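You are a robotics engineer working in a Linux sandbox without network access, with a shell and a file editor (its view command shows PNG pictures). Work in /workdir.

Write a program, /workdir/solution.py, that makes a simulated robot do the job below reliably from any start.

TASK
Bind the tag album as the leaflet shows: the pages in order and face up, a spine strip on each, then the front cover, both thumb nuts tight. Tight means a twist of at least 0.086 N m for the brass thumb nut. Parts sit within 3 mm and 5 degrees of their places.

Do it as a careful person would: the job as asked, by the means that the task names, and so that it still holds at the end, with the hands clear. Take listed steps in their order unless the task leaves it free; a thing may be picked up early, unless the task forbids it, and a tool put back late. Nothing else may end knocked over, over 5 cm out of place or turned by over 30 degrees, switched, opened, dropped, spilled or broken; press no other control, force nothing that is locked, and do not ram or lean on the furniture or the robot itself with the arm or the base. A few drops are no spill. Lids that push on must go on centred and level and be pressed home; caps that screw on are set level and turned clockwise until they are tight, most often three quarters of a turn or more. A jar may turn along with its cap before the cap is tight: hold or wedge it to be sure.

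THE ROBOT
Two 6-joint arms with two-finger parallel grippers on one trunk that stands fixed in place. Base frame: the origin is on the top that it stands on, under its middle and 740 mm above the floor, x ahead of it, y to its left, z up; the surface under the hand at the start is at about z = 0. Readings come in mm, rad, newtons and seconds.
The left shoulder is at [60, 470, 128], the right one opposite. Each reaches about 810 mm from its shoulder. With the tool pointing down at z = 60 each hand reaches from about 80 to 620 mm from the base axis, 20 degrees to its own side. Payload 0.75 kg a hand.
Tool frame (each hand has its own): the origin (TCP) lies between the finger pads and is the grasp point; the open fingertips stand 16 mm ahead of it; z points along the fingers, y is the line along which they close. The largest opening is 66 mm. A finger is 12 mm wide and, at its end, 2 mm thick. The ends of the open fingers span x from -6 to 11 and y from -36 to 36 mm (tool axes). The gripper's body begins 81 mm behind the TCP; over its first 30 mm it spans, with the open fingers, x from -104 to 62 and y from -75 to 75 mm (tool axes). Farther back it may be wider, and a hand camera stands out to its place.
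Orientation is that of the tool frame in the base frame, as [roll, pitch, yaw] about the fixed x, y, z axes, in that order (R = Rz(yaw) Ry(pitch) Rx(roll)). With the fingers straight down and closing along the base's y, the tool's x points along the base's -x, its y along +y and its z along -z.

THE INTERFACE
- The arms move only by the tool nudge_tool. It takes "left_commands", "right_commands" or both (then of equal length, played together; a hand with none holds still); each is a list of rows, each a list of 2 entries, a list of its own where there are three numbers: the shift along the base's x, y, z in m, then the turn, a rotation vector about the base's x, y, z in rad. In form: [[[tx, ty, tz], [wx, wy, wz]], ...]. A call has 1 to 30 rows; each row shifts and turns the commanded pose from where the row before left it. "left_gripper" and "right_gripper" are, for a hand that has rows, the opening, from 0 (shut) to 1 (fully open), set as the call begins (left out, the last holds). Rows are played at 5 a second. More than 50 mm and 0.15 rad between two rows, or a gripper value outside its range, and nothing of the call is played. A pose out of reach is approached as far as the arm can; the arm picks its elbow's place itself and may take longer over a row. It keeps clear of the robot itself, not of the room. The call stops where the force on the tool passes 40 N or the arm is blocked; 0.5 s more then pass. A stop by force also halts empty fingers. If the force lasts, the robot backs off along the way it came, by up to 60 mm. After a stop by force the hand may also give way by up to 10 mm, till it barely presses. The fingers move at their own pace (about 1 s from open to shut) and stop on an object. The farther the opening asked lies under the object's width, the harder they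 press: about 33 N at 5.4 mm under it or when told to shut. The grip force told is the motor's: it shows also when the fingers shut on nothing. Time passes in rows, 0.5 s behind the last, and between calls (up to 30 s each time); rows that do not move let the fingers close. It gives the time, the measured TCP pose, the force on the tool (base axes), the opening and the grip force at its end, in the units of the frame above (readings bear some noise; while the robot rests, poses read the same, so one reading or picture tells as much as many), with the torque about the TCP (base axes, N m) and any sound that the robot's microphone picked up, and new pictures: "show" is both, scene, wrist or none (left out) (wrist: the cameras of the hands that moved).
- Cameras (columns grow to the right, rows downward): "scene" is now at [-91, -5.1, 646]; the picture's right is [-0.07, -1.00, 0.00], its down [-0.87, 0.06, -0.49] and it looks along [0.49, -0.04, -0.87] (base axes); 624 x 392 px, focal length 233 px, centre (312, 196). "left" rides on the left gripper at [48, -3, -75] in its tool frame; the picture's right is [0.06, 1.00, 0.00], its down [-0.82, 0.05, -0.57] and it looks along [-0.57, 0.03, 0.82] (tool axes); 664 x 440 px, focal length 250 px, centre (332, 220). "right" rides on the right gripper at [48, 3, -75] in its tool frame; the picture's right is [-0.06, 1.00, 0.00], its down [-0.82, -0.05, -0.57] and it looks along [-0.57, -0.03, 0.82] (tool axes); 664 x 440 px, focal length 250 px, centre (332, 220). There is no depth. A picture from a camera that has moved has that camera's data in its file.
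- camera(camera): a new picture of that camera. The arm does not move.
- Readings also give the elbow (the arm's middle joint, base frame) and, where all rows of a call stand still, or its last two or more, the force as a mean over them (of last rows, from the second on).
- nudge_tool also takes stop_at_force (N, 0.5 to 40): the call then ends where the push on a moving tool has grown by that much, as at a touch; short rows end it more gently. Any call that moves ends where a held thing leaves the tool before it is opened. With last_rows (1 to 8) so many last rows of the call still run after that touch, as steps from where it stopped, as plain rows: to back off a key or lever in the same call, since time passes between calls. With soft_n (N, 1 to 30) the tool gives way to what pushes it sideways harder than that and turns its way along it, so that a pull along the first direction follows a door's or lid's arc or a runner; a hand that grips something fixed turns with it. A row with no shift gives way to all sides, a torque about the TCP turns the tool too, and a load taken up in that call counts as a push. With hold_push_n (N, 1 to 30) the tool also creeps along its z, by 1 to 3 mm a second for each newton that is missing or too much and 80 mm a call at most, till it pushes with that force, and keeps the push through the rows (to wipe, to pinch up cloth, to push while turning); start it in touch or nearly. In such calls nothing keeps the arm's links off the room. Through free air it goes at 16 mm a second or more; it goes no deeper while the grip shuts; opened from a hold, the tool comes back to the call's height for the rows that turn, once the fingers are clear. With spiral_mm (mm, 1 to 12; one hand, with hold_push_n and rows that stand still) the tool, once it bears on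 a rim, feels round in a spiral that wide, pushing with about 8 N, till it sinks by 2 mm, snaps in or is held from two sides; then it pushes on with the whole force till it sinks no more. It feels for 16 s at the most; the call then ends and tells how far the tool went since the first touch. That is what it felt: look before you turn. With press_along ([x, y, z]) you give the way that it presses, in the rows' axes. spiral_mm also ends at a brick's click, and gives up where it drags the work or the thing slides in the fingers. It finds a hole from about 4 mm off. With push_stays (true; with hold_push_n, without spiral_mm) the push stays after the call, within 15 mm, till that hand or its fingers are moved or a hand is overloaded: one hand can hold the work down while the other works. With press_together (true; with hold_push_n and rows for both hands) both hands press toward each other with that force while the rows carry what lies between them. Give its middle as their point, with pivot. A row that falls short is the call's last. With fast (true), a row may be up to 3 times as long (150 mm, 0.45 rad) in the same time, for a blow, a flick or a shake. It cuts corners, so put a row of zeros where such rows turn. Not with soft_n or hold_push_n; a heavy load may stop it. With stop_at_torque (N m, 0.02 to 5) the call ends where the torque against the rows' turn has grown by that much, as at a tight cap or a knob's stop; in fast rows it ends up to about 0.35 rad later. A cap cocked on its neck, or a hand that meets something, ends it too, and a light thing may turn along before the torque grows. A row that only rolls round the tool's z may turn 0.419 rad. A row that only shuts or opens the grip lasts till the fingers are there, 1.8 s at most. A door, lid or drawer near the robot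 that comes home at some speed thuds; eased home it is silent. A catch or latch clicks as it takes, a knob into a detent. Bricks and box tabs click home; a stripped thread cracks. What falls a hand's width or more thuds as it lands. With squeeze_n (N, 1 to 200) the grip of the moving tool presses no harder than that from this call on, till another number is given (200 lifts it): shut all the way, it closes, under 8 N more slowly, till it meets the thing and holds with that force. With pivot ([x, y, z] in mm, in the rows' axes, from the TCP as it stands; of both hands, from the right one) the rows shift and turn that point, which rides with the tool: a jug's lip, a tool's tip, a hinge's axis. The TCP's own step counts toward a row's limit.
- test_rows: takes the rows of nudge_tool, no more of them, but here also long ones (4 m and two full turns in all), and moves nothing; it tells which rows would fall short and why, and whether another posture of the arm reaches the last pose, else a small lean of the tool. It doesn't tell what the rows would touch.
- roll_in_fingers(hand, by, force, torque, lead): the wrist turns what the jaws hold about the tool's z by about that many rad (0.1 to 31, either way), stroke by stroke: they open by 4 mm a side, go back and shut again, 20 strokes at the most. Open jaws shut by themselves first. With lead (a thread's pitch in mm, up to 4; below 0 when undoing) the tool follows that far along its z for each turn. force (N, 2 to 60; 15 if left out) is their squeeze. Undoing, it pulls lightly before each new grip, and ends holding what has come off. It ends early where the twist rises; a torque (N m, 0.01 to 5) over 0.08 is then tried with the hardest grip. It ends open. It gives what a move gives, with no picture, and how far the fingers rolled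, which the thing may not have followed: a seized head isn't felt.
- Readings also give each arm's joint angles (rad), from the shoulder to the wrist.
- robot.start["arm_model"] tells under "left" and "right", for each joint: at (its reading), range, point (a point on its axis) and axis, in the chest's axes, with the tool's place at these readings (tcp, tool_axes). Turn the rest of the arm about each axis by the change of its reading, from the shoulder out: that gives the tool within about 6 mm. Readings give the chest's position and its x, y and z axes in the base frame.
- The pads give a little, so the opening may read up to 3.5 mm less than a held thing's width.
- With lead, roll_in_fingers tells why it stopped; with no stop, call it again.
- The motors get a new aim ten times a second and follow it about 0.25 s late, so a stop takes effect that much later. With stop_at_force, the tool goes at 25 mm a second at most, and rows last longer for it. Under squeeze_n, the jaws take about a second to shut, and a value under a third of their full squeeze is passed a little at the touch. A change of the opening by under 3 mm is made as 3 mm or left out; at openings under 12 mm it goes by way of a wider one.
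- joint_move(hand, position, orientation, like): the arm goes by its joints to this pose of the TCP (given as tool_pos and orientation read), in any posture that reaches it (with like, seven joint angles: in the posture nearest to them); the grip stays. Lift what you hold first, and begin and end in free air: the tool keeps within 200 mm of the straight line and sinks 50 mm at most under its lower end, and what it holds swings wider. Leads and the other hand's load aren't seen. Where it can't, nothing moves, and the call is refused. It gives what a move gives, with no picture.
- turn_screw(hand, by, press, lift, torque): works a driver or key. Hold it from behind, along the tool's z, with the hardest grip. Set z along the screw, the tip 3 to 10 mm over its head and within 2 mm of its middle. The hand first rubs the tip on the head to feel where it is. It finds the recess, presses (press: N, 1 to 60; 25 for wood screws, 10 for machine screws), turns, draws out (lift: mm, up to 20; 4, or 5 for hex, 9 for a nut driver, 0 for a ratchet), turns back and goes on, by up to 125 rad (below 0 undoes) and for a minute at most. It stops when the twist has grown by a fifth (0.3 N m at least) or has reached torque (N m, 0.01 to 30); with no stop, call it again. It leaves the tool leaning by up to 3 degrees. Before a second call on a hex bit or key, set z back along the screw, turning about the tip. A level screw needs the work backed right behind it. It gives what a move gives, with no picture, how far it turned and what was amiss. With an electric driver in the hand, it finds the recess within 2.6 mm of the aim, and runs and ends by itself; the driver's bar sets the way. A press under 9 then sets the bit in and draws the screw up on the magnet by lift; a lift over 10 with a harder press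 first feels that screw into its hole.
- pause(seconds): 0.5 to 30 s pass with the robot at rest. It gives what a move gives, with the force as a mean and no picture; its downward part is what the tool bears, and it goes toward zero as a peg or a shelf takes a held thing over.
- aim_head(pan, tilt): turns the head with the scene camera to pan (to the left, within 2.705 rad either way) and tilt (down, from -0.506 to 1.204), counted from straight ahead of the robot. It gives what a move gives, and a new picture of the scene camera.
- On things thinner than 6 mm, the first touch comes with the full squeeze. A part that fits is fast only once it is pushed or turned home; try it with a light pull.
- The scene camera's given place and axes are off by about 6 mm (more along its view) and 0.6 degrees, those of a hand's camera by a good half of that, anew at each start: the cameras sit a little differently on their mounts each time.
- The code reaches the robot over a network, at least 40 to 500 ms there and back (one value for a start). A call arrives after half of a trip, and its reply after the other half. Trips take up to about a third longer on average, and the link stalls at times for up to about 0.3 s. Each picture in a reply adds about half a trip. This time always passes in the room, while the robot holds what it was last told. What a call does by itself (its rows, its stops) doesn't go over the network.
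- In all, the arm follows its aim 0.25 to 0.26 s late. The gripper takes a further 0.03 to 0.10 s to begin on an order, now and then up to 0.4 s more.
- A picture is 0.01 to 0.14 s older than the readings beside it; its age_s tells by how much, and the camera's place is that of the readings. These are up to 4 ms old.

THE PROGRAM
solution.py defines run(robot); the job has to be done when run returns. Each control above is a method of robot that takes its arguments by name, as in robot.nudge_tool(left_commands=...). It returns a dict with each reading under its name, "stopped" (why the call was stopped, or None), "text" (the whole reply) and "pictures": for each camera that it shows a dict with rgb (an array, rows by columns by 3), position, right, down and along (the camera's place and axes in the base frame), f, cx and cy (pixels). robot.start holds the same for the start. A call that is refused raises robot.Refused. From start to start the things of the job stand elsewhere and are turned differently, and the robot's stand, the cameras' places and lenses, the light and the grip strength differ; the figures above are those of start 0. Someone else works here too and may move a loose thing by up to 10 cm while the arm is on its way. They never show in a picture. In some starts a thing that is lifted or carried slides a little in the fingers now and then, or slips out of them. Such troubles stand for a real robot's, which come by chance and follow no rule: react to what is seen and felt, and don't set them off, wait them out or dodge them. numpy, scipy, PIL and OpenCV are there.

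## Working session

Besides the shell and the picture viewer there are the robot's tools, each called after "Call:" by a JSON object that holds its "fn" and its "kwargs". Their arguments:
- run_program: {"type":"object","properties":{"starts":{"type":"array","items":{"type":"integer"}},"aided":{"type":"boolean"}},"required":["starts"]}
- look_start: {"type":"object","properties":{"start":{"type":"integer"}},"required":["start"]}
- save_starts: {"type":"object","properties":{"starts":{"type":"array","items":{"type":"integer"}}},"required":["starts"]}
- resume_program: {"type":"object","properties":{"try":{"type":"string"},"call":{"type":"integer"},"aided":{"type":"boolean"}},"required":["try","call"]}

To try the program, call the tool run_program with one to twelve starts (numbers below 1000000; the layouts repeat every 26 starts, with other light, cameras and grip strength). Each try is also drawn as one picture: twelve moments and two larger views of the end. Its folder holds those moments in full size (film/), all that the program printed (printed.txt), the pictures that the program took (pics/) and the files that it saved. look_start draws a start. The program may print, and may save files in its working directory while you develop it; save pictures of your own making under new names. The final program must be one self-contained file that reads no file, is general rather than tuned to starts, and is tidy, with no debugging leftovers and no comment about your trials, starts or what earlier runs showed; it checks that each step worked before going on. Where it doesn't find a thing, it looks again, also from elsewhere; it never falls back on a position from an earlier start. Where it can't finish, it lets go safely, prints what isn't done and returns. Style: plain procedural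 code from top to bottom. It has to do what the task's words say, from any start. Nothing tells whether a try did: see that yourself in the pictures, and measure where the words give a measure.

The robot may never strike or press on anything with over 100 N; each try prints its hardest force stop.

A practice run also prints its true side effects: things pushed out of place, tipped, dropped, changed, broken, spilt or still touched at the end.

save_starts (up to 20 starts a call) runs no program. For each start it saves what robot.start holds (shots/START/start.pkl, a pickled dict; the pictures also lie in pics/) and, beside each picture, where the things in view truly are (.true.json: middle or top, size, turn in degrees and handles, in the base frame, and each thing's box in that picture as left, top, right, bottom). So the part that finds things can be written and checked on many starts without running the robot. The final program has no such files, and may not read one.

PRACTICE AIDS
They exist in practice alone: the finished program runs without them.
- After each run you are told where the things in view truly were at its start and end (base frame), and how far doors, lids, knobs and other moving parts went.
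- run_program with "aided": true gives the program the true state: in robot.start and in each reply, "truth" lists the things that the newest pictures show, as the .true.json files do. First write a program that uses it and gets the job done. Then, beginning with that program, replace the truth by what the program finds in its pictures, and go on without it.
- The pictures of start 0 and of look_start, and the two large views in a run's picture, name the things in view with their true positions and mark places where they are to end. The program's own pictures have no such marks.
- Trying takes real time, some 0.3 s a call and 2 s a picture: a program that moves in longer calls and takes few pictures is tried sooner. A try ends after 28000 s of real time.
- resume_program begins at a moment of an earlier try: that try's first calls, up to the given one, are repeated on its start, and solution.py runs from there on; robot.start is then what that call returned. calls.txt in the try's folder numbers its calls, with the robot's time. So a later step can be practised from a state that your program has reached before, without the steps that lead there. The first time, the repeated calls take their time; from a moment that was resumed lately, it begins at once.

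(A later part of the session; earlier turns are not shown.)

```bash
cd /workdir && ls && cat mk.sh && wc -l src/* && cat src/a_head.py src/b_arm.py
```

```text
an1.py
an2.py
an3.py
an4.py
an5.py
an6.py
an7.py
ins.py
kin5.pkl
ld.py
lf.py
mk.sh
mont.py
off.py
pics
plot.py
rect.py
runs
sh.py
shots
solution.py
src
st.py
start0
t1.py
t2.py
t3.py
tab.py
vis0.py
#!/bin/bash
# mk.sh [extra]: development build; mk.sh final: the clean file
cd /workdir
if [ "$1" = final ]; then cat src/a_head.py src/b_arm.py src/c_eye.py src/d_job.py > solution.py
else cat src/a_head.py src/b_arm.py src/c_eye.py src/d_job.py src/z_dev.py $1 > solution.py; fi
python3 -c "import ast;ast.parse(open('/workdir/solution.py').read())"
  114 src/a_head.py
  174 src/b_arm.py
  271 src/c_eye.py
  319 src/d_job.py
   21 src/t_id.py
   34 src/t_motion.py
   76 src/z_dev.py
 1009 total
"""Binds the tag album: pages and spine strips onto the posts, then the cover and both thumb nuts.

Lengths are in mm and angles in rad. Poses are 4 x 4 matrices. A part's frame lies in the middle
of its top face, x along it, y towards its spine, z up. The album's frame is that of its back.
"""
from types import SimpleNamespace

import cv2
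import numpy as np
from scipy.optimize import least_squares
from scipy.spatial.transform import Rotation

DEG = np.pi / 180

# The robot
JOINTS = [0, 1, 3, 4, 5, 6]
FRICTION = np.array([0.004, 0.012, 0.005, 0.0025, 0.0, 0.005])  # how far each joint trails its aim
FULL_OPENING = 66.0
FINGERTIP = 16.0
PAD_MIDDLE = 3.0
CAMERA_TURN = {"left": (-28.08, -26.44, 83.57), "right": (-26.86, -28.55, 90.16)}  # degrees
FINGER = np.array([(14.36, 13.13, -10), (9.18, 1.97, 15.66), (7.4, 0.13, 15.44), (-0.59, 0.19, 15.66),
                   (-22.3, 6.16, -45)])  # a shut finger's outline as the hand's camera sees it

# The album, as the leaflet shows it
ORDER = ["teal page", "strip", "cream page", "strip", "red page", "strip", "blue page", "strip", "cover"]
POSTS = np.array([(-42.0, 17.0), (42.0, 17.0)])
POST_RADIUS = 2.5
FLAT_RADIUS = 1.55
POST_HEIGHT = 36.0
BACK_TOP = 9.0
RAIL_TOP = 14.0
BOARD_TOP = 6.0
LAYER = 3.0

# Bounds of log(red / green), log(blue / green) and log(green), each less that of the table
COLOURS = {
    "teal": ((-1.2, -0.16, -0.9), (-0.25, 0.14, 0.4)),
    "cream": ((-0.1, -0.14, 0.6), (0.03, 0.16, 2.0)),
    "red": ((0.42, -0.25, -1.4), (1.3, 0.08, 0.1)),
    "blue": ((-0.7, 0.22, -1.2), (-0.17, 0.7, 0.2)),
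    "brown": ((0.2, -0.36, -1.8), (0.42, -0.02, -0.8)),
    "black": ((-0.15, -0.08, -3.0), (0.1, 0.3, -1.1)),
    "brass": ((-0.05, -3.0, -1.0), (0.6, -0.55, 1.0)),
}

job = SimpleNamespace()


class Trouble(Exception):
    """A step could not be finished."""


# ---------------------------------------------------------------- poses

def frame(position=(0, 0, 0), turn=(0, 0, 0)):
    pose = np.eye(4)
    pose[:3, :3] = cv2.Rodrigues(np.array(turn, float))[0]
    pose[:3, 3] = position
    return pose


def shift(x=0.0, y=0.0, z=0.0):
    return frame((x, y, z))


def lying(x, y, z, yaw):
    return frame((x, y, z), (0, 0, yaw))


def pointing_down(x, y, z, yaw):
    return lying(x, y, z, yaw) @ frame(turn=(0, np.pi, 0))


def spin(angle):
    return frame(turn=(0, 0, angle))


def yaw_of(pose):
    return np.arctan2(pose[1, 0], pose[0, 0])


def tilt_of(pose):
    return np.arccos(np.clip(pose[2, 2], -1, 1))


def levelled(pose):
    return lying(*pose[:3, 3], yaw_of(pose))


def wrap(angle):
    return (angle + np.pi) % (2 * np.pi) - np.pi


def inverse(pose):
    return np.linalg.inv(pose)


def carry(pose, points):
    return np.asarray(points, float) @ pose[:3, :3].T + pose[:3, 3]


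def length(vectors):
    return np.linalg.norm(vectors, axis=-1)


def gap(goal, pose):
    """The shift and the turn, in the outer frame's axes, that lead from pose to goal."""
    turn = Rotation.from_matrix(goal[:3, :3] @ pose[:3, :3].T).as_rotvec()
    return np.r_[goal[:3, 3] - pose[:3, 3], turn]


def apart(pose, other):
    return length(pose[:2, 3] - other[:2, 3])


# ---------------------------------------------------------------- arms

def make_arm(name, start):
    model = start["arm_model"][name]
    side = 1 if name == "left" else -1
    chest = np.array(start["chest position"], float)
    axes = np.array(model["axis"], float)[JOINTS]
    arm = SimpleNamespace(
        name=name, side=side, at=np.array(model["at"])[JOINTS], axes=axes / length(axes)[:, None],
        home=frame(model["tcp"] + chest, Rotation.from_matrix(np.transpose(model["tool_axes"])).as_rotvec()),
        points=np.array(model["point"])[JOINTS] + chest, limits=np.array(model["range"])[JOINTS],
        mount=frame((48, -3 * side, -75), np.array(CAMERA_TURN[name]) * DEG), table_tone=np.zeros(3),
        offsets=np.zeros(6), lean=np.zeros(6))
    read_arm(arm, start)
    told = chain(arm, arm.q)[0]
    upright = pointing_down(*told[:3, 3], 0)
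    arm.aim = solve(arm, upright, arm.q) if length(gap(upright, told)[3:]) < 4 * DEG else arm.q.copy()
    arm.sag = arm.aim - arm.q
    return arm


def chain(arm, q):
    """The tool's pose and its Jacobian at these joint angles."""
    pose, axes, points = np.eye(4), [], []
    for axis, point, angle in zip(arm.axes, arm.points, q - arm.at):
        axes.append(pose[:3, :3] @ axis)
        points.append(carry(pose, point))
        link = frame(turn=axis * angle)
        link[:3, 3] = point - link[:3, :3] @ point
        pose = pose @ link
    pose = pose @ arm.home
    return pose, np.vstack([np.cross(axes, pose[:3, 3] - np.array(points)).T, np.transpose(axes)])


def solve(arm, goal, q):
    """The joint angles near q that give this tool pose."""
    for _ in range(60):
        pose, jacobian = chain(arm, q)
        step = np.linalg.lstsq(jacobian, gap(goal, pose), rcond=1e-7)[0]
        q = q + step / max(1, np.abs(step).max() / 0.3)
        if np.abs(step).max() < 1e-5:
            break
    return q


def joints_for(arm, goal):
    """The joint readings at which the tool truly has this pose, or None if it is out of reach."""
    q = solve(arm, goal, arm.q + arm.offsets)
    missed = np.abs(gap(goal, chain(arm, q)[0])).max() > 0.05
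    q = q - arm.offsets
    q[5] = wrap(q[5])
    if missed or np.any(q < arm.limits[:, 0] + 0.04) or np.any(q > arm.limits[:, 1] - 0.04):
        return None
    return q


def tool(arm):
    return chain(arm, arm.q + arm.offsets)[0]


def read_arm(arm, reply):
    told = frame(reply[arm.name + "_tool_pos"],
                 Rotation.from_euler("xyz", reply[arm.name + "_orientation"]).as_rotvec())
    arm.q = solve(arm, told, np.array(reply[arm.name + "_joint angles"])[JOINTS])
    arm.opening = reply[arm.name + "_grip_width"]


def note(reply):
    job.reply = reply
    for arm in job.arms:
        read_arm(arm, reply)
    return reply


def play(arm, aims, **options):
    """Sends joint aims as rows. Tells why the motion was stopped, if it was."""
    for first in range(0, len(aims), 30):
        part = aims[first:first + 30]
        poses = [chain(arm, q)[0] for q in [arm.aim] + part]
        steps = [gap(after, before) for before, after in zip(poses, poses[1:])]
        rows = [[(step[:3] / 1000).tolist(), step[3:].tolist()] for step in steps]
        reply = note(job.robot.nudge_tool(**{arm.name + "_commands": rows}, **options))
        arm.aim = part[-1]
        if reply["stopped"]:
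            arm.aim = arm.q + arm.sag
            return reply["stopped"]
    return None


def plan(arm, goals, pace):
    """Joint readings along straight lines through the goals, easing in and out of each."""
    path, start = [], arm.q
    for goal in goals:
        end = joints_for(arm, goal)
        if end is None:
            raise Trouble(f"the {arm.name} hand cannot reach {goal[:3, 3].round()}")
        origin = chain(arm, start + arm.offsets)[0][:3, 3]
        rows = max(length(goal[:3, 3] - origin) / pace, np.abs(end - start).sum() / 0.2,
                   abs(end[5] - start[5]) / 0.085)
        count = int(np.ceil(1.3 * rows)) + 1
        speed = np.minimum(1, np.minimum(np.arange(1, count + 1), np.arange(count, 0, -1)) / (1 + count / 5))
        for share in np.cumsum(speed) / speed.sum():
            q = start + share * (end - start) + arm.offsets
            pose = chain(arm, q)[0]
            pose[:3, 3] = origin + share * (goal[:3, 3] - origin)
            path.append(solve(arm, pose, q) - arm.offsets)
        start = end
    return path


def go(arm, *goals, pace=35, **options):
    """Moves through the goals, with each joint's aim led ahead by its friction."""
    aims, turned, last = [], arm.q, arm.q
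    moved = np.zeros(6, bool)
    for q in plan(arm, goals, pace):
        way = np.sign(q - last)
        arm.lean = np.where(np.abs(q - turned) > 0.002, way, arm.lean)
        turned = np.where(way == arm.lean, q, turned)
        moved |= np.abs(q - arm.q) > 0.02
        aims.append(q + arm.sag + arm.lean * FRICTION)
        last = q
    stopped = play(arm, aims + aims[-1:], **options)
    if stopped:
        raise Trouble(f"the {arm.name} arm was stopped: {stopped}")
    arm.sag = np.where(moved, arm.aim - arm.q - arm.lean * FRICTION, arm.sag)


def miss_at(arm, goal, point):
    """How far a point of the tool is from where it is to be."""
    pose = tool(arm)
    return np.r_[carry(goal, point) - carry(pose, point), gap(goal, pose)[3:]]


def step_down(arm, miss, point, drop, within):
    """One step of a descent. The wrist makes up for errors too small to move the big joints for."""
    pose, jacobian = chain(arm, arm.q + arm.offsets)
    jacobian[:3] += np.cross(jacobian[3:].T, pose[:3, :3] @ point).T
    levers = np.maximum(length(jacobian[:3].T), 45)
    fix = np.linalg.solve(jacobian, miss * (1, 1, 0, 1, 1, 1))
    large = np.abs(fix) * levers > 2.5
    fix[:3] *= (large[0], large[1:3].any(), large[1:3].any())
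    flat = [0, 1, 5]
    fix[3:] = np.linalg.solve(jacobian[flat, 3:], miss[flat] - jacobian[flat, :3] @ fix[:3])
    fix[[3, 5]] *= (np.abs(fix) * levers > 0.7 * within)[[3, 5]]
    step = 0.6 * fix + np.linalg.solve(jacobian, (0, 0, -drop, 0, 0, 0))
    lean = np.where(np.abs(step) * levers > 0.15, np.sign(step), arm.lean)
    aim = arm.aim + step + (lean - arm.lean) * FRICTION
    arm.lean = lean
    rows = int(max(drop / 4, np.abs(aim - arm.aim).sum() / 0.1)) + 1
    stopped = play(arm, list(np.linspace(arm.aim, aim, rows + 1)[1:]) + [aim])
    if stopped:
        raise Trouble(f"the {arm.name} arm was stopped: {stopped}")


def descend(arm, goal, point=(0, 0, 0), within=1.0, gate=7.0):
    """Comes steadily down on the goal, lined up from the gate's height on. Tells whether it got there."""
    waits, owed = 0, 0.0
    while owed < 9:
        miss = miss_at(arm, goal, point)
        height = -miss[2]
        if height < 0.7:
            return True
        drop = np.clip(0.7 * (height - gate), min(2.2, height + 0.3), 12)
        if max(length(miss[:2]), abs(miss[5]) * 45) > within and abs(height - gate) < 2.5 and waits < 7:
            drop, waits = 0.3, waits + 1
        step_down(arm, miss, point, drop, within)
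        owed = max(0, owed + drop - height - miss_at(arm, goal, point)[2])
    return False


def set_grip(arm, opening, squeeze=200):
    play(arm, [arm.aim] * 7, squeeze_n=squeeze, **{arm.name + "_gripper": min(1.0, opening / FULL_OPENING)})
```

```bash
cd /workdir && cat src/c_eye.py
```

```text
# ---------------------------------------------------------------- shapes

def circle(centre, radius, count=20):
    angles = np.arange(count) * 2 * np.pi / count
    return np.array(centre) + radius * np.c_[np.cos(angles), np.sin(angles)]


def rectangle(long, wide):
    return np.array([(-1, -1), (1, -1), (1, 1), (-1, 1)]) * (long / 2, wide / 2)


def gear(teeth=12, tip=12.4, root=9.4, half=1.35):
    tooth = [(root, -half, 0), (tip, -half, 0), (tip, half, 0), (root, half, 0)]
    return np.vstack([carry(spin(2 * np.pi * k / teeth), tooth)[:, :2] for k in range(teeth)])


def make_shape(outline, holes, thickness, colour, lies_on, symmetry):
    """An upright prism, with a map of the distance to its edge (below 0 inside, 5 cells a mm)."""
    rings = [np.array(outline, float)] + [hole[::-1] for hole in holes]
    solid = np.zeros((901, 901), np.uint8)
    cv2.fillPoly(solid, [np.int32(np.round((ring * 5 + 450) * 16)) for ring in rings], 1, shift=4)
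    depth = (cv2.distanceTransform(1 - solid, cv2.DIST_L2, 5) - cv2.distanceTransform(solid, cv2.DIST_L2, 5)) / 5
    points, along = [], []
    for ring in rings:
        for start, end in zip(ring, np.roll(ring, -1, axis=0)):
            count = max(1, int(length(end - start) / 2.2))
            points += [start + (end - start) * (k + 0.5) / count for k in range(count)]
            along += [(end - start) / length(end - start)] * count
    return SimpleNamespace(points=np.pad(points, ((0, 0), (0, 1))), along=np.pad(along, ((0, 0), (0, 1))),
                           depth=depth, thickness=thickness, colour=colour, top=lies_on + thickness,
                           size=np.ptp(rings[0], axis=0), symmetry=symmetry)


def make_shapes():
    tag = [(-56, -27), (65, -27), (65, 27), (-56, 27), (-65, 18), (-65, -18)]
    holes = [circle(post, 3) for post in POSTS]
    shapes = {colour + " page": make_shape(tag, holes, LAYER, colour, RAIL_TOP, 1)
              for colour in ("teal", "cream", "red", "blue")}
    shapes["cover"] = make_shape(tag, holes, LAYER, "brown", RAIL_TOP, 1)
    shapes["strip"] = make_shape(rectangle(112, 16), [hole - (0, 17) for hole in holes], LAYER, "black", RAIL_TOP, 2)
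    shapes["back"] = make_shape(rectangle(130, 54), [], BACK_TOP, "brown", 0, 2)
    shapes["nut"] = make_shape(gear(), [circle((0, 0), 2.25)], 13, "brass", BOARD_TOP, 12)
    return shapes


def depth_in(shape, points):
    cells = np.clip(np.round(points[..., :2] * 5 + 450), 0, 900).astype(int)
    return shape.depth[cells[..., 1], cells[..., 0]]


def shape_edges(shape, eye):
    """Points on a shape's silhouette from this eye, with the directions along it and out of it."""
    outward = np.cross(shape.along, (0, 0, 1))
    facing = ((eye - shape.points) * outward).sum(axis=1) > 0
    points = shape.points - np.outer(facing, (0, 0, shape.thickness))
    rays = (eye - points) / (eye - points)[:, 2:]
    through = np.where(facing, 1, -1)[:, None] * shape.thickness * rays
    free = np.all([depth_in(shape, points + share * through) > -0.25 for share in (0.2, 0.4, 0.7, 1)], axis=0)
    bore = length(shape.points) < 4
    points[bore, 2] = 0
    return points[free | bore], shape.along[free | bore], outward[free | bore]


def post_edges(post, eye):
    """The silhouette of a post's threaded end, followed by the rim of the flat on top of it."""
    towards = eye[:2] - post
    bearing = np.arctan2(towards[1], towards[0])
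    half = np.arccos(min(1, POST_RADIUS / length(towards)))
    chamfer = POST_RADIUS - FLAT_RADIUS
    spots = [(angle, POST_RADIUS, chamfer, False) for angle in np.linspace(half, 2 * np.pi - half, 12)]
    spots += [(angle, POST_RADIUS, below, True) for angle in (-half, half) for below in np.linspace(2, 7, 6)]
    spots += [(angle, FLAT_RADIUS, 0, False) for angle in np.arange(12) * 30 * DEG]
    angle, radius, below, upright = np.array(spots, float).T
    outward = np.c_[np.cos(bearing + angle), np.sin(bearing + angle), np.zeros(len(spots))]
    points = np.r_[post, POST_HEIGHT] + radius[:, None] * outward - np.outer(below, (0, 0, 1))
    return points, np.where(upright[:, None] > 0, (0, 0, 1), np.cross((0, 0, 1), outward)), outward


def finger_edges(opening):
    points, along, outward = [], [], []
    for side in (-1, 1):
        corners = (FINGER + (0, opening / 2, 0)) * (1, side, 1)
        for k, count, out in ((0, 14, (1, 0, 0)), (2, 5, (0, -side, 0)), (3, 20, (0, -side, 0))):
            edge = corners[k + 1] - corners[k]
            points += [corners[k] + share * edge for share in np.linspace(0.13, 0.87, count)]
            along += [edge / length(edge)] * count
            outward += [out] * count
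    return np.array(points), np.array(along), np.array(outward, float)


# ---------------------------------------------------------------- pictures

def make_view(picture, pose, table_tone):
    rgb = np.float32(picture["rgb"])
    logs = np.log(cv2.GaussianBlur(rgb, (0, 0), 0.6) + 8)
    tone = np.dstack([logs[..., 0] - logs[..., 1], logs[..., 2] - logs[..., 1], logs[..., 1]])
    clear = np.zeros(rgb.shape[:2], np.float32)
    clear[3:-3, 3:-3] = 1
    return SimpleNamespace(rgb=rgb, tone=tone - np.float32(table_tone), clear=clear, pose=pose, f=picture["f"],
                           centre=np.array([picture["cx"], picture["cy"]]) - 0.5)


def project(view, points):
    local = carry(inverse(view.pose), points)
    return local[..., :2] / np.maximum(local[..., 2:], 1) * view.f + view.centre


def sample(image, pixels):
    return cv2.remap(image, np.float32(pixels), None, cv2.INTER_LINEAR)


def plane(centre, reach, height, cell):
    x, y = np.meshgrid(np.arange(-reach[0], reach[0] + 0.1, cell), np.arange(-reach[1], reach[1] + 0.1, cell))
    return np.dstack([x + centre[0], y + centre[1], np.full(x.shape, height)])


def bare_table_tone(view):
    """The colour of the table just in front of the trunk."""
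    pixels = project(view, plane((140, 0), (50, 130), 0, 4))
    return np.median(sample(view.tone, pixels)[sample(view.clear, pixels) > 0.99], axis=0)


def scene_view():
    picture = job.robot.camera(camera="scene")["pictures"]["scene"]
    axes = np.transpose([picture["right"], picture["down"], picture["along"]])
    view = make_view(picture, frame(picture["position"], Rotation.from_matrix(axes).as_rotvec()), np.zeros(3))
    view.tone -= bare_table_tone(view)
    return view


def hand_view(arm):
    play(arm, [arm.aim], show="wrist")
    view = make_view(job.reply["pictures"][arm.name], tool(arm) @ arm.mount, arm.table_tone)
    rows, columns = view.clear.shape
    for side, border in ((-1, 0), (1, columns)):
        corners = (FINGER + (0, arm.opening / 2, 0)) * (1, side, 1)
        corners[0] += 0.6 * (corners[0] - corners[1])
        pixels = project(view, carry(tool(arm), corners))
        rest = [(pixels[-1, 0], rows), (border, rows), (border, 198), (pixels[0, 0], 198)]
        outline = [np.int32(np.round(np.vstack([pixels, rest])))]
        cv2.fillPoly(view.clear, outline, 0)
        cv2.polylines(view.clear, outline, True, 0, 9)
    return view


def likeness(view, colour):
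    """How well each pixel fits a colour, from 0 to 1."""
    low, high = np.float32(COLOURS[colour])
    beyond = np.maximum(np.maximum(low - view.tone, view.tone - high), 0) / np.float32([0.05, 0.06, 0.35])
    return np.exp(-0.5 * (beyond[..., :2] ** 2).sum(axis=2)) / (1 + beyond[..., 2] ** 2)


def locate(view, shape, centre, reach, height, cell):
    """Level poses at which the picture shows a patch of this shape and colour, the best first."""
    half = np.ceil((length(shape.size) / 2 + 9) / cell) * cell
    grid = plane(centre, np.add(reach, half), height, cell)
    patch = sample(likeness(view, shape.colour) * view.clear, project(view, grid))
    yaws = np.arange(0, 2 * np.pi / max(2, shape.symmetry), 5 * DEG)
    scores = []
    for yaw in yaws:
        depth = depth_in(shape, carry(spin(-yaw), plane((0, 0), (half, half), 0, cell)))
        inside, around = depth < -0.5, (depth > 2) & (depth < 9)
        scores.append(cv2.filter2D(patch, -1, np.float32(inside / inside.sum() - around / around.sum())))
    best = np.max(scores, axis=0) * np.all(np.abs(grid[..., :2] - centre) <= reach, axis=2)
    found, floor = [], best.max() / 3
    while best.max() > max(0.1, floor) and len(found) < 6:
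        at = np.unravel_index(best.argmax(), best.shape)
        pose = lying(*grid[at], yaws[np.argmax([score[at] for score in scores])])
        found.append(pose)
        best[np.all(np.abs(carry(inverse(pose), grid)[..., :2]) < 0.9 * shape.size, axis=2)] = 0
    return found


def edge_pixels(view, pose, points, along, outward):
    """Where a model's edge points fall in the picture, and the directions out of the model there."""
    pixels = project(view, carry(pose, points))
    normals = (project(view, carry(pose, points + 0.1 * along)) - pixels)[:, ::-1] * (1, -1)
    away = ((project(view, carry(pose, points + 0.1 * outward)) - pixels) * normals).sum(axis=1)
    return pixels, normals * (np.where(away < 0, -1, 1) / np.maximum(length(normals), 1e-9))[:, None]


def find_edges(view, alike, pixels, normals, reach):
    """How far along each normal the colour ends, and how sharply."""
    steps = np.arange(-reach - 2, reach + 2.01, 0.25)
    lines = pixels[:, None] + normals[:, None] * steps[:, None]
    beside = 0.7 * (normals[:, ::-1] * (1, -1))[:, None]
    colours = (sample(view.rgb, lines - beside) + sample(view.rgb, lines) + sample(view.rgb, lines + beside)) / 3
    alike, clear = sample(alike, lines), sample(view.clear, lines) > 0.99
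    slope = length(colours[:, 11:-5] - colours[:, 5:-11])
    ending = np.clip(0.2 + alike[:, :-16] - alike[:, 16:], 0, 1)
    peak = np.pad((slope[:, 1:-1] >= slope[:, :-2]) & (slope[:, 1:-1] >= slope[:, 2:]), ((0, 0), (1, 1)))
    score = np.sqrt(slope) * ending * peak * clear[:, 8:-8] * np.exp(-(steps[8:-8] / reach) ** 2)
    rows, at = np.arange(len(pixels)), np.clip(score.argmax(axis=1), 1, score.shape[1] - 2)
    before, top, after = slope[rows, at - 1], slope[rows, at], slope[rows, at + 1]
    between = np.clip(0.5 * (before - after) / np.minimum(before - 2 * top + after, -1e-6), -1, 1)
    return steps[8:-8][at] + 0.25 * between, top * (score[rows, at] > 0)


def fit(view, guess, edges, colour, spread, reaches):
    """Moves a model onto the picture's edges. Gives its pose and the share of edges that agree.

    spread tells how far the guess may be off, in its own axes: x, y, z in mm, then in degrees.
    """
    alike, pose, share = likeness(view, colour), guess, 0.0
    firmness = 1 / (np.array(spread) * (1, 1, 1, DEG, DEG, DEG)) ** 2
    for reach in reaches:
        points, along, outward = edges(carry(inverse(pose), view.pose[:3, 3]))
        pixels, normals = edge_pixels(view, pose, points, along, outward)
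        shown = sample(view.clear, pixels[None])[0] > 0.99
        if shown.sum() < 12:
            return guess, 0.0
        points, pixels, normals = points[shown], pixels[shown], normals[shown]
        offsets, sharpness = find_edges(view, alike, pixels, normals, reach)
        targets = pixels + normals * offsets[:, None]
        scale = max(0.4, reach / 4)
        for _ in range(4):
            to_camera = inverse(view.pose) @ pose
            local = carry(to_camera, points)
            errors = ((targets - project(view, carry(pose, points))) * normals).sum(axis=1)
            rates = np.c_[normals, -(normals * local[:, :2]).sum(axis=1) / local[:, 2]] * view.f / local[:, 2:]
            rates = rates @ to_camera[:3, :3]
            rates = np.c_[rates, np.cross(points, rates)]
            weights = (sharpness > 9) / (scale ** 2 + errors ** 2) / 2
            strayed = gap(inverse(guess) @ pose, np.eye(4))
            change = np.linalg.solve(rates.T @ (rates * weights[:, None]) + np.diag(firmness),
                                     rates.T @ (weights * errors) - firmness * strayed)
            pose = pose @ frame(change[:3], change[3:])
        share = np.mean((sharpness > 9) & (np.abs(errors) < 0.8))
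    return pose, share


def fit_shape(view, shape, guess, spread, reaches):
    return fit(view, guess, lambda eye: shape_edges(shape, eye), shape.colour, spread, reaches)


def post_scores(view, brass, album, post, shifts):
    """How much the picture looks like a post's end at each shift from where it is expected."""
    pixels, normals = edge_pixels(view, album, *post_edges(post, carry(inverse(album), view.pose[:3, 3])))
    tip = np.r_[post, POST_HEIGHT]
    moved = project(view, carry(album, tip + shifts)) - project(view, carry(album, tip))
    spots = pixels + moved.reshape(-1, 1, 2)
    clear = sample(view.clear, spots)
    slope = length(sample(view.rgb, spots + 0.6 * normals) - sample(view.rgb, spots - 0.6 * normals))
    flat = spots[:, 24:]
    around = np.sort(sample(view.rgb, flat + 1.5 * normals[24:])[..., 1], axis=1)[:, -2]
    glare = np.clip((sample(view.rgb, flat.mean(axis=1, keepdims=True))[:, 0, 1] - around) / 18, 0, 1)
    inside = sample(brass, spots - 1.1 * normals)
    inside[:, :12] = np.maximum(inside[:, :12], glare[:, None])
    ending = ((inside - sample(brass, spots + 1.8 * normals)) * clear)[:, :24].mean(axis=1)
    scores = ((np.sqrt(slope / 40) * clear).mean(axis=1) + 0.3 * glare) * np.clip(0.2 + 1.5 * ending, 0, 1)
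    return scores.reshape(shifts.shape[:-1])


def fit_posts(view, album, reach, twist=1.0, sure=1.5):
    """Moves the album's pose by up to reach so that it fits both post ends. Tells how well each is seen."""
    brass = likeness(view, "brass")
    shifts = np.zeros((2, 3))
    for span, heights in ((reach, np.linspace(-2, 2, 5) * sure), (0.25 + reach / 20, np.linspace(-0.6, 0.6, 7) * sure)):
        steps = np.linspace(-span, span, 41)
        grid = np.stack(np.meshgrid(heights, steps, steps, indexing="ij"), axis=-1)[..., [1, 2, 0]]
        first, second = (post_scores(view, brass, album, post, grid + at) for post, at in zip(POSTS, shifts))
        turn = (shifts[1, 1] + steps - shifts[0, 1] - steps[:, None]) / np.ptp(POSTS[:, 0]) / DEG
        doubt = ((grid[..., :1] + shifts[0, 0]) / reach) ** 2 + ((grid[..., 2:] + shifts[0, 2]) / sure) ** 2
        total = first[..., None] + second[..., None, :] - 0.03 * (doubt + (turn / twist) ** 2)
        z, x, one, two = np.unravel_index(total.argmax(), total.shape)
        shifts = shifts + grid[z, x, [one, two]]
    middle = np.r_[POSTS.mean(axis=0), 0]
    moved = frame(middle + shifts.mean(axis=0), (0, 0, turn[one, two] * DEG)) @ frame(-middle)
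    return album @ moved, np.array([first[z, x, one], second[z, x, two]])
```

```bash
cd /workdir && cat src/d_job.py src/z_dev.py
```

```text
# ---------------------------------------------------------------- finding things

def hide(view, shape, pose, height=0.0):
    """Takes the patch that a thing covers out of a picture."""
    corners = np.vstack([shape.points + (0, 0, height), shape.points - (0, 0, shape.thickness)])
    outline = cv2.convexHull(np.int32(np.round(project(view, carry(pose, corners)))))
    cv2.fillConvexPoly(view.clear, outline, 0)
    cv2.polylines(view.clear, [outline], True, 0, 3)


def measure(view, kind, rough, tilt=3):
    """The exact pose of a part that lies about here, and how well it fits the picture."""
    shape = job.shapes[kind]
    turns = np.arange(6) * 5 * DEG if kind == "nut" else [0] if kind == "strip" else [0, np.pi]
    reaches = (5, 3, 2, 2) if kind == "nut" else (14, 9, 6, 4, 3, 2, 2)
    fits = [fit_shape(view, shape, rough @ spin(turn), (8, 8, 10, tilt, tilt, 8), reaches) for turn in turns]
    if kind == "back":
        fits = [(pose, min(share, fit_posts(view, pose, 4)[1].mean())) for pose, share in fits]
    return max(fits, key=lambda found: found[1])


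def recognise(view, kind, near, reach, tilt=3):
    """The pose of a part of this kind within reach of a place, or None."""
    shape = job.shapes[kind]
    for rough in locate(view, shape, near[:2, 3], (reach, reach), near[2, 3], 1 if kind == "nut" else 2):
        pose, share = measure(view, kind, rough, tilt)
        if share > 0.55:
            return pose
    return None


def grasp(arm, kind):
    """The tool's pose on a part, in the part's frame, with the camera towards the arm's shoulder."""
    tips = {"back": -6.0, "nut": -11.0}.get(kind, -LAYER - 2.5)
    pads = 0 if kind == "nut" else PAD_MIDDLE
    return pointing_down(0, 0, tips + FINGERTIP, 0 if arm.side > 0 else np.pi) @ shift(x=-pads)


def handy(arm, kind, pose):
    """Of the poses that are alike for a part's outline, the one that turns the wrist least."""
    count = job.shapes[kind].symmetry
    poses = [pose @ spin(2 * np.pi * k / count) for k in range(count)]
    if kind == "back":
        return max(poses, key=lambda each: (each @ grasp(arm, kind))[:2, 0] @ (1, 0.45 * arm.side))
    return min(poses, key=lambda each: abs(wrap(yaw_of(each) + np.pi / 2)))


def travel(arm, goal, **options):
    """Goes to a pose by way of a height that clears the posts."""
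    here = tool(arm)
    stops = []
    if apart(goal, here) > 35:
        stops += [shift(z=82 - here[2, 3]) @ here] if here[2, 3] < 72 else []
        stops += [shift(z=82 - goal[2, 3]) @ goal] if goal[2, 3] < 72 else []
    go(arm, *stops, goal, **options)


def park(arm):
    travel(arm, pointing_down(290, 470 * arm.side, 170, -arm.side * np.pi / 2))


def viewpoint(arm, kind, pose):
    above = max(55, 88 - pose[2, 3] - grasp(arm, kind)[2, 3]) if kind != "nut" else 50
    return levelled(pose) @ grasp(arm, kind) @ shift(job.shapes[kind].size[0] / 6.5, 0, -above)


def look_from(arm, pose):
    travel(arm, pose, **{arm.name + "_gripper": 1.0})
    if arm.opening < FULL_OPENING - 1:
        set_grip(arm, FULL_OPENING)
    return hand_view(arm)


def survey(kind):
    """Places where the head's camera sees something like this part."""
    for arm in job.arms:
        if abs(tool(arm)[1, 3]) < 440:
            park(arm)
    view = scene_view()
    if job.album is not None:
        hide(view, job.shapes["back"], job.album, 30)
    shape = job.shapes[kind]
    return locate(view, shape, (270, 0), (190, 560), shape.top, 3)


def arm_for(place):
    return job.arms[0 if place[1, 3] > 0 else 1]


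def inspect(arm, kind, place):
    """Looks for a part round a place, and once more from straight above it if it lies elsewhere."""
    for _ in range(3):
        view = look_from(arm, viewpoint(arm, kind, handy(arm, kind, place)))
        if job.album is not None:
            hide(view, job.shapes["back"], job.album, 30)
        pose = recognise(view, kind, place, 130)
        if pose is None:
            return None
        pose = handy(arm, kind, pose)
        turned = abs(wrap(yaw_of(pose) - yaw_of(handy(arm, kind, place))))
        if apart(pose, place) < 16 and (turned < 15 * DEG or kind == "nut"):
            break
        place = pose
    return pose


def find(kind):
    """A loose part of this kind and the arm to take it with."""
    known = [job.places[kind]] if kind in job.places else []
    for places in (lambda: known, lambda: survey(kind)):
        for place in places():
            if job.shapes[kind].symmetry == 1 and kind not in job.places:
                place = place @ spin(np.pi * (np.sin(yaw_of(place)) > 0))
            arm = arm_for(place)
            for other in job.arms:
                if other is not arm and abs(tool(other)[1, 3]) < 440:
                    park(other)
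            pose = inspect(arm, kind, place)
            if pose is not None:
                job.places[kind] = pose
                return arm, pose
    raise Trouble(f"the {kind} is not to be seen")


# ---------------------------------------------------------------- calibration

def check_camera(arm):
    """Over the bare table: learns its colour, and from the fingers where the camera truly sits."""
    view = look_from(arm, pointing_down(170, 70 * arm.side, 140, -arm.side * np.pi / 2))
    arm.table_tone = bare_table_tone(view)
    view.tone -= arm.table_tone
    view.rgb = np.minimum(view.rgb, 110)
    view.clear[3:-3, 3:-3] = 1
    pose, share = fit(view, tool(arm), lambda eye: finger_edges(arm.opening), "black", (3, 3, 3, 0.15, 0.15, 0.15),
                      (20, 14, 10, 7, 5, 3, 2, 2))
    if share > 0.5:
        arm.mount = inverse(pose) @ view.pose


def fit_offsets():
    """Finds the joints' offsets that make all sightings of the back agree and show it flat on the table."""
    def errors(offsets):
        result = [offsets / (4 * DEG)]
        for group in job.sightings:
            poses = [chain(arm, q + offsets.reshape(2, 6)[(arm.side < 0) * 1])[0] @ seen for arm, q, seen in group]
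            flat = np.array([(*pose[:2, 3] / 0.4, yaw_of(inverse(poses[0]) @ pose) / (0.25 * DEG)) for pose in poses])
            result += [(flat - flat.mean(axis=0)).ravel()]
            result += [(*pose[2, :2] / (0.4 * DEG), (pose[2, 3] - BACK_TOP) / 0.6) for pose in poses]
            result += [(pose - chain(arm, q)[0] @ seen)[:2, 3] / 40 for pose, (arm, q, seen) in zip(poses, group)]
        return np.concatenate(result)

    start = np.concatenate([arm.offsets for arm in job.arms])
    offsets = least_squares(errors, start, loss="soft_l1", x_scale=0.01).x
    for arm, part in zip(job.arms, offsets.reshape(2, 6)):
        arm.offsets = part


def calibrate(arm, place, group):
    """Looks at the back from several sides. Gives its pose, or None if it isn't there."""
    looks = 0
    for x, y, z in ((15, 0, 60), (0, 45, 30), (0, -45, 30), (25, 0, 110), (0, 0, 0)):
        above = viewpoint(arm, "back", handy(arm, "back", place)) @ shift(x, y, -z)
        if joints_for(arm, above) is None:
            continue
        pose = recognise(look_from(arm, above), "back", place, 130 if looks == 0 else 25, tilt=6)
        if pose is None:
            if looks == 0:
                return None
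            continue
        seen = inverse(tool(arm)) @ pose
        if not group:
            job.sightings.append(group)
        group.append((arm, arm.q, seen))
        fit_offsets()
        place, looks = levelled(tool(arm) @ seen), looks + 1
    return place if looks > 2 else None


# ---------------------------------------------------------------- taking and placing

def pick(arm, kind, pose):
    """Takes a part and lifts it. Gives its pose in the tool's frame."""
    shape = job.shapes[kind]
    pose = levelled(pose) if tilt_of(pose) < 3 * DEG else pose
    goal = pose @ grasp(arm, kind)
    opening = min(FULL_OPENING, shape.size[1] + 15)
    go(arm, shift(z=24) @ goal, pace=15, **{arm.name + "_gripper": opening / FULL_OPENING})
    descend(arm, goal, within=0.5 if kind == "nut" else 1.2)
    set_grip(arm, 0, squeeze=18)
    held = inverse(tool(arm)) @ pose
    held = gripped(held)
    go(arm, shift(z=82 - goal[2, 3]) @ goal, pace=15)
    return look_in_hand(arm, kind, held)[0]


def gripped(held):
    """A part's pose in the tool's frame once the jaws have centred it and turned it along them."""
    turn = yaw_of(held)
    return shift(y=-held[1, 3]) @ spin(np.round(turn / np.pi) * np.pi - turn) @ held


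def look_in_hand(arm, kind, held):
    """Measures how a part sits in the fingers. Gives that and the picture, with the part hidden."""
    shape = job.shapes[kind]
    if arm.opening < shape.size[1] - 5:
        raise Trouble(f"the {kind} is not in the hand")
    view = hand_view(arm)
    reaches = (5, 3, 2, 2) if kind == "nut" else (12, 8, 5, 3, 2, 2)
    pose, share = fit_shape(view, shape, tool(arm) @ held, (4, 1, 3, 3, 5, 2), reaches)
    if share < 0.4:
        raise Trouble(f"the {kind} is not seen in the hand")
    hide(view, shape, pose)
    return inverse(tool(arm)) @ pose, view


def release(arm, kind):
    set_grip(arm, min(FULL_OPENING, job.shapes[kind].size[1] + 9))
    go(arm, shift(z=max(20, 82 - tool(arm)[2, 3])) @ tool(arm), pace=12)


def bring_back():
    """Calibrates both arms and sets the album's back down where both of them reach it."""
    spot = lying(155, 0, BACK_TOP, -np.pi / 2)
    for place in survey("back"):
        arm = arm_for(place)
        pose = calibrate(arm, place, [])
        if pose is not None:
            break
    else:
        raise Trouble("the album's back is not to be seen")
    facing = handy(arm, "back", pose)
    held = pick(arm, "back", facing) @ inverse(facing) @ pose
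    goal = spot @ inverse(held)
    halfway = lying(210, 0, 0, 0) @ shift(*-goal[:2, 3]) @ shift(z=82 - goal[2, 3]) @ goal
    go(arm, halfway, shift(z=25) @ goal)
    descend(arm, goal, within=3, gate=0)
    release(arm, "back")
    group = []
    for each in (arm, job.arms[1 - (arm.side < 0) * 1]):
        spot = calibrate(each, spot, group)
        if spot is None:
            raise Trouble("the album's back is not to be seen")
        park(each)
    job.album = spot


def seat(kind, level):
    """Where a plate lies when it is bound, in the album's frame."""
    return shift(0, 17 if kind == "strip" else 0, LAYER * (level + 1))


def thread(arm, kind, held, level):
    """Brings a plate's holes down over the posts and lets it go just above the stack."""
    def over(bottom, aside=(0, 0)):
        return job.album @ shift(*aside, bottom - LAYER * level) @ seat(kind, level) @ inverse(held)

    aside = (-18 * arm.side, -15) if kind == "strip" else (-10 * arm.side, -22)
    travel(arm, over(POST_HEIGHT + 26, aside))
    for _ in range(4):
        descend(arm, over(POST_HEIGHT + 12, aside), within=1.5, gate=3)
        held, view = look_in_hand(arm, kind, held)
        album, seen = fit_posts(view, job.album, 5)
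        if seen.min() < 0.3 or seen.max() < 0.7:
            raise Trouble("the posts are not where they were")
        job.album = album
        middle = carry(held, (0, 17 - seat(kind, level)[1, 3], -LAYER))
        go(arm, over(POST_HEIGHT + 14), pace=8)
        descend(arm, over(POST_HEIGHT - 4.5), middle, within=0.5, gate=10)
        held, view = look_in_hand(arm, kind, held)
        holes = carry(inverse(job.album) @ tool(arm) @ held @ inverse(seat(kind, level)),
                      np.c_[POSTS, [LAYER * level] * 2])
        if holes[:, 2].max() < POST_HEIGHT - 2:
            break
        go(arm, shift(z=20) @ tool(arm), over(POST_HEIGHT + 22, aside), pace=8)
    else:
        raise Trouble(f"the {kind} does not go onto the posts")
    tips = (inverse(held) @ shift(z=FINGERTIP))[2, 3] + LAYER
    descend(arm, over(LAYER * level - tips + (4.5 if kind == "strip" else 1.5)), middle, within=2, gate=0)
    release(arm, kind)


def check_seated(arm, kind, level):
    view = look_from(arm, viewpoint(arm, "cover", job.album @ shift(0, 8, 20)))
    album, seen = fit_posts(view, job.album, 6, twist=2)
    if seen.min() < 0.3 or seen.max() < 0.7:
        raise Trouble("the posts are not where they were")
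    job.album = levelled(album)
    job.album[2, 3] = BACK_TOP
    pose, share = fit_shape(view, job.shapes[kind], album @ seat(kind, level), (1, 1, 4, 4, 2, 1), (8, 5, 3, 2, 2))
    off = gap(inverse(album @ seat(kind, level)) @ pose, np.eye(4))
    print(f"{kind}: off by {off[:3].round(1)} mm, {(off[3:] / DEG).round(1)} degrees, fit {share:.2f}")


def bind(kind, level):
    arm, pose = find(kind)
    thread(arm, kind, pick(arm, kind, pose), level)
    check_seated(arm, kind, level)


def setup(robot):
    job.robot, job.shapes, job.places, job.sightings, job.album = robot, make_shapes(), {}, [], None
    job.arms = [make_arm(name, robot.start) for name in ("left", "right")]


def run(robot):
    setup(robot)
    note(robot.aim_head(pan=0, tilt=1.0))
    for arm in job.arms:
        park(arm)
    for arm in job.arms:
        check_camera(arm)
        park(arm)
    bring_back()
    for level, kind in enumerate(ORDER):
        bind(kind, level)
    for arm in job.arms:
        park(arm)


# ================================================================ development only
import pickle as _pk, traceback as _tb, sys as _sys
np.set_printoptions(precision=2, suppress=True, linewidth=200)
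_D = SimpleNamespace(n=0, views=[], states={}, log=open('dev.txt', 'w'))
def _say(*a):
    print('[%d]' % _D.n, *a, file=_D.log, flush=True)
def _pz(p):
    return None if p is None else '(%.1f %.1f %.1f | %.2f %.2f %.2f)' % (*p[:3, 3], *Rotation.from_matrix(p[:3, :3]).as_euler('xyz', degrees=True))
def _fmt(v):
    if isinstance(v, np.ndarray) and v.shape == (4, 4): return _pz(v)
    if isinstance(v, SimpleNamespace): return getattr(v, 'name', 'obj')
    if isinstance(v, (tuple, list)): return '[' + ' '.join(map(_fmt, v[:6])) + ']'
    if isinstance(v, float): return '%.2f' % v
    return 'fn' if callable(v) else str(v)
def _state():
    return _pk.dumps(dict(job={k: v for k, v in vars(job).items() if k not in ('robot', 'shapes', 'reply')}))
class _Robot:
    def __init__(s, r): s._r = r; s.start = r.start; s.Refused = r.Refused
    def __getattr__(s, k):
        f = getattr(s._r, k)
        def g(*a, **o):
            _D.n += 1
            r = f(*a, **o)
            if k not in ('nudge_tool', 'camera') or r.get('stopped'): _say(k, {x: y for x, y in o.items() if 'commands' not in x}, r.get('stopped'), r['text'].split('time_s')[0][:400])
            for l in r['text'].split('\n'):
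                if 'sound' in l or 'heard' in l: _say('SOUND', l)
            return r
        return g
def _wrap(name, show=None):
    f = globals().get(name)
    if f is None: return
    def g(*a, **o):
        if name in ('bind', 'fit_nut', 'bring_back'): _D.states[_D.n] = _state(); _say('==', name, _fmt(a))
        try: r = f(*a, **o)
        except Trouble as e:
            _say(name, 'TROUBLE', e); raise
        if show: show(r, *a, **o)
        return r
    globals()[name] = g
def _show_view(v, arm=None):
    v.n = _D.n; v.fits = []
    _D.views.append(dict(n=_D.n, name=arm.name if arm else 'scene', pose=v.pose, f=v.f, centre=v.centre, fits=v.fits, tone=arm and arm.table_tone, opening=arm and arm.opening, tool=arm and tool(arm), q=arm and arm.q))
def _show_fit(r, view, guess, edges, colour, spread, reaches):
    pts = edges(carry(inverse(r[0]), view.pose[:3, 3]))[0]
    px = project(view, carry(r[0], pts))
    view.fits.append(dict(pose=r[0], share=r[1], guess=guess, colour=colour, px=px, shown=sample(view.clear, px[None])[0] > .99))
    d = gap(inverse(guess) @ r[0], np.eye(4))
    if _sys._getframe(3).f_code.co_name not in ('measure', '<listcomp>'): _say('  fit', colour, '%.2f' % r[1], d[:3], d[3:] / DEG)
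_wrap('hand_view', _show_view); _wrap('scene_view', _show_view); _wrap('fit', _show_fit)
_wrap('measure', lambda r, v, k, *a, **o: _say('  measure', k, _fmt(r)))
_wrap('fit_offsets', lambda r: _say('  offsets', np.concatenate([a.offsets for a in job.arms]) / DEG))
_wrap('check_camera', lambda r, a: _say('mount', a.name, _pz(a.mount), a.table_tone))
_wrap('look_in_hand', lambda r, a, k, h: _say('  held', k, _pz(r[0]), 'opening', a.opening, 'grip', job.reply[a.name + '_finger_force']))
_wrap('descend', lambda r, a, g, point=(0, 0, 0), **o: _say('  descend', r, 'z %.1f' % g[2, 3], miss_at(a, g, point)[:3], miss_at(a, g, point)[3:] / DEG, 'F', job.reply[a.name + '_ft_force']))
def _show_posts(r, view, album, *a, **o):
    px = np.vstack([project(view, carry(r[0], post_edges(p, carry(inverse(r[0]), view.pose[:3, 3]))[0])) for p in POSTS])
    view.fits.append(dict(pose=r[0], share=r[1].mean(), guess=album, colour='posts', px=px, shown=np.ones(len(px), bool)))
    d = gap(inverse(album) @ r[0], np.eye(4))
    if r[1].max() > .4: _say('  posts', r[1], d[:3], '%.2f' % (d[5] / DEG))
_wrap('fit_posts', _show_posts)
_D.steps = []
_wrap('step_down', lambda r, a, miss, point, drop, within: _D.steps.append(dict(n=_D.n, arm=a.name, within=within, drop=drop, z=tool(a)[2, 3], miss=miss, aim=a.aim, q=a.q, sag=a.sag, lean=a.lean)))
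_wrap('survey', lambda r, k: _say('survey', k, [tuple(int(x) for x in p[:2, 3]) for p in r]))
for _n in ('bind', 'fit_nut', 'bring_back', 'thread', 'pick', 'find'): _wrap(_n)
_run = run
def _restore(robot, blob):
    setup(robot); vars(job).update(_pk.loads(blob)['job']); note(robot.start)
def run(robot):
    try: (globals().get('_experiment') or _run)(_Robot(robot))
    except Exception:
        _say(_tb.format_exc()); print(_tb.format_exc()[-120:])
    finally:
        _D.states[_D.n] = _state()
        _pk.dump(dict(steps=_D.steps, views=_D.views, states=_D.states), open('dev.pkl', 'wb'))
```

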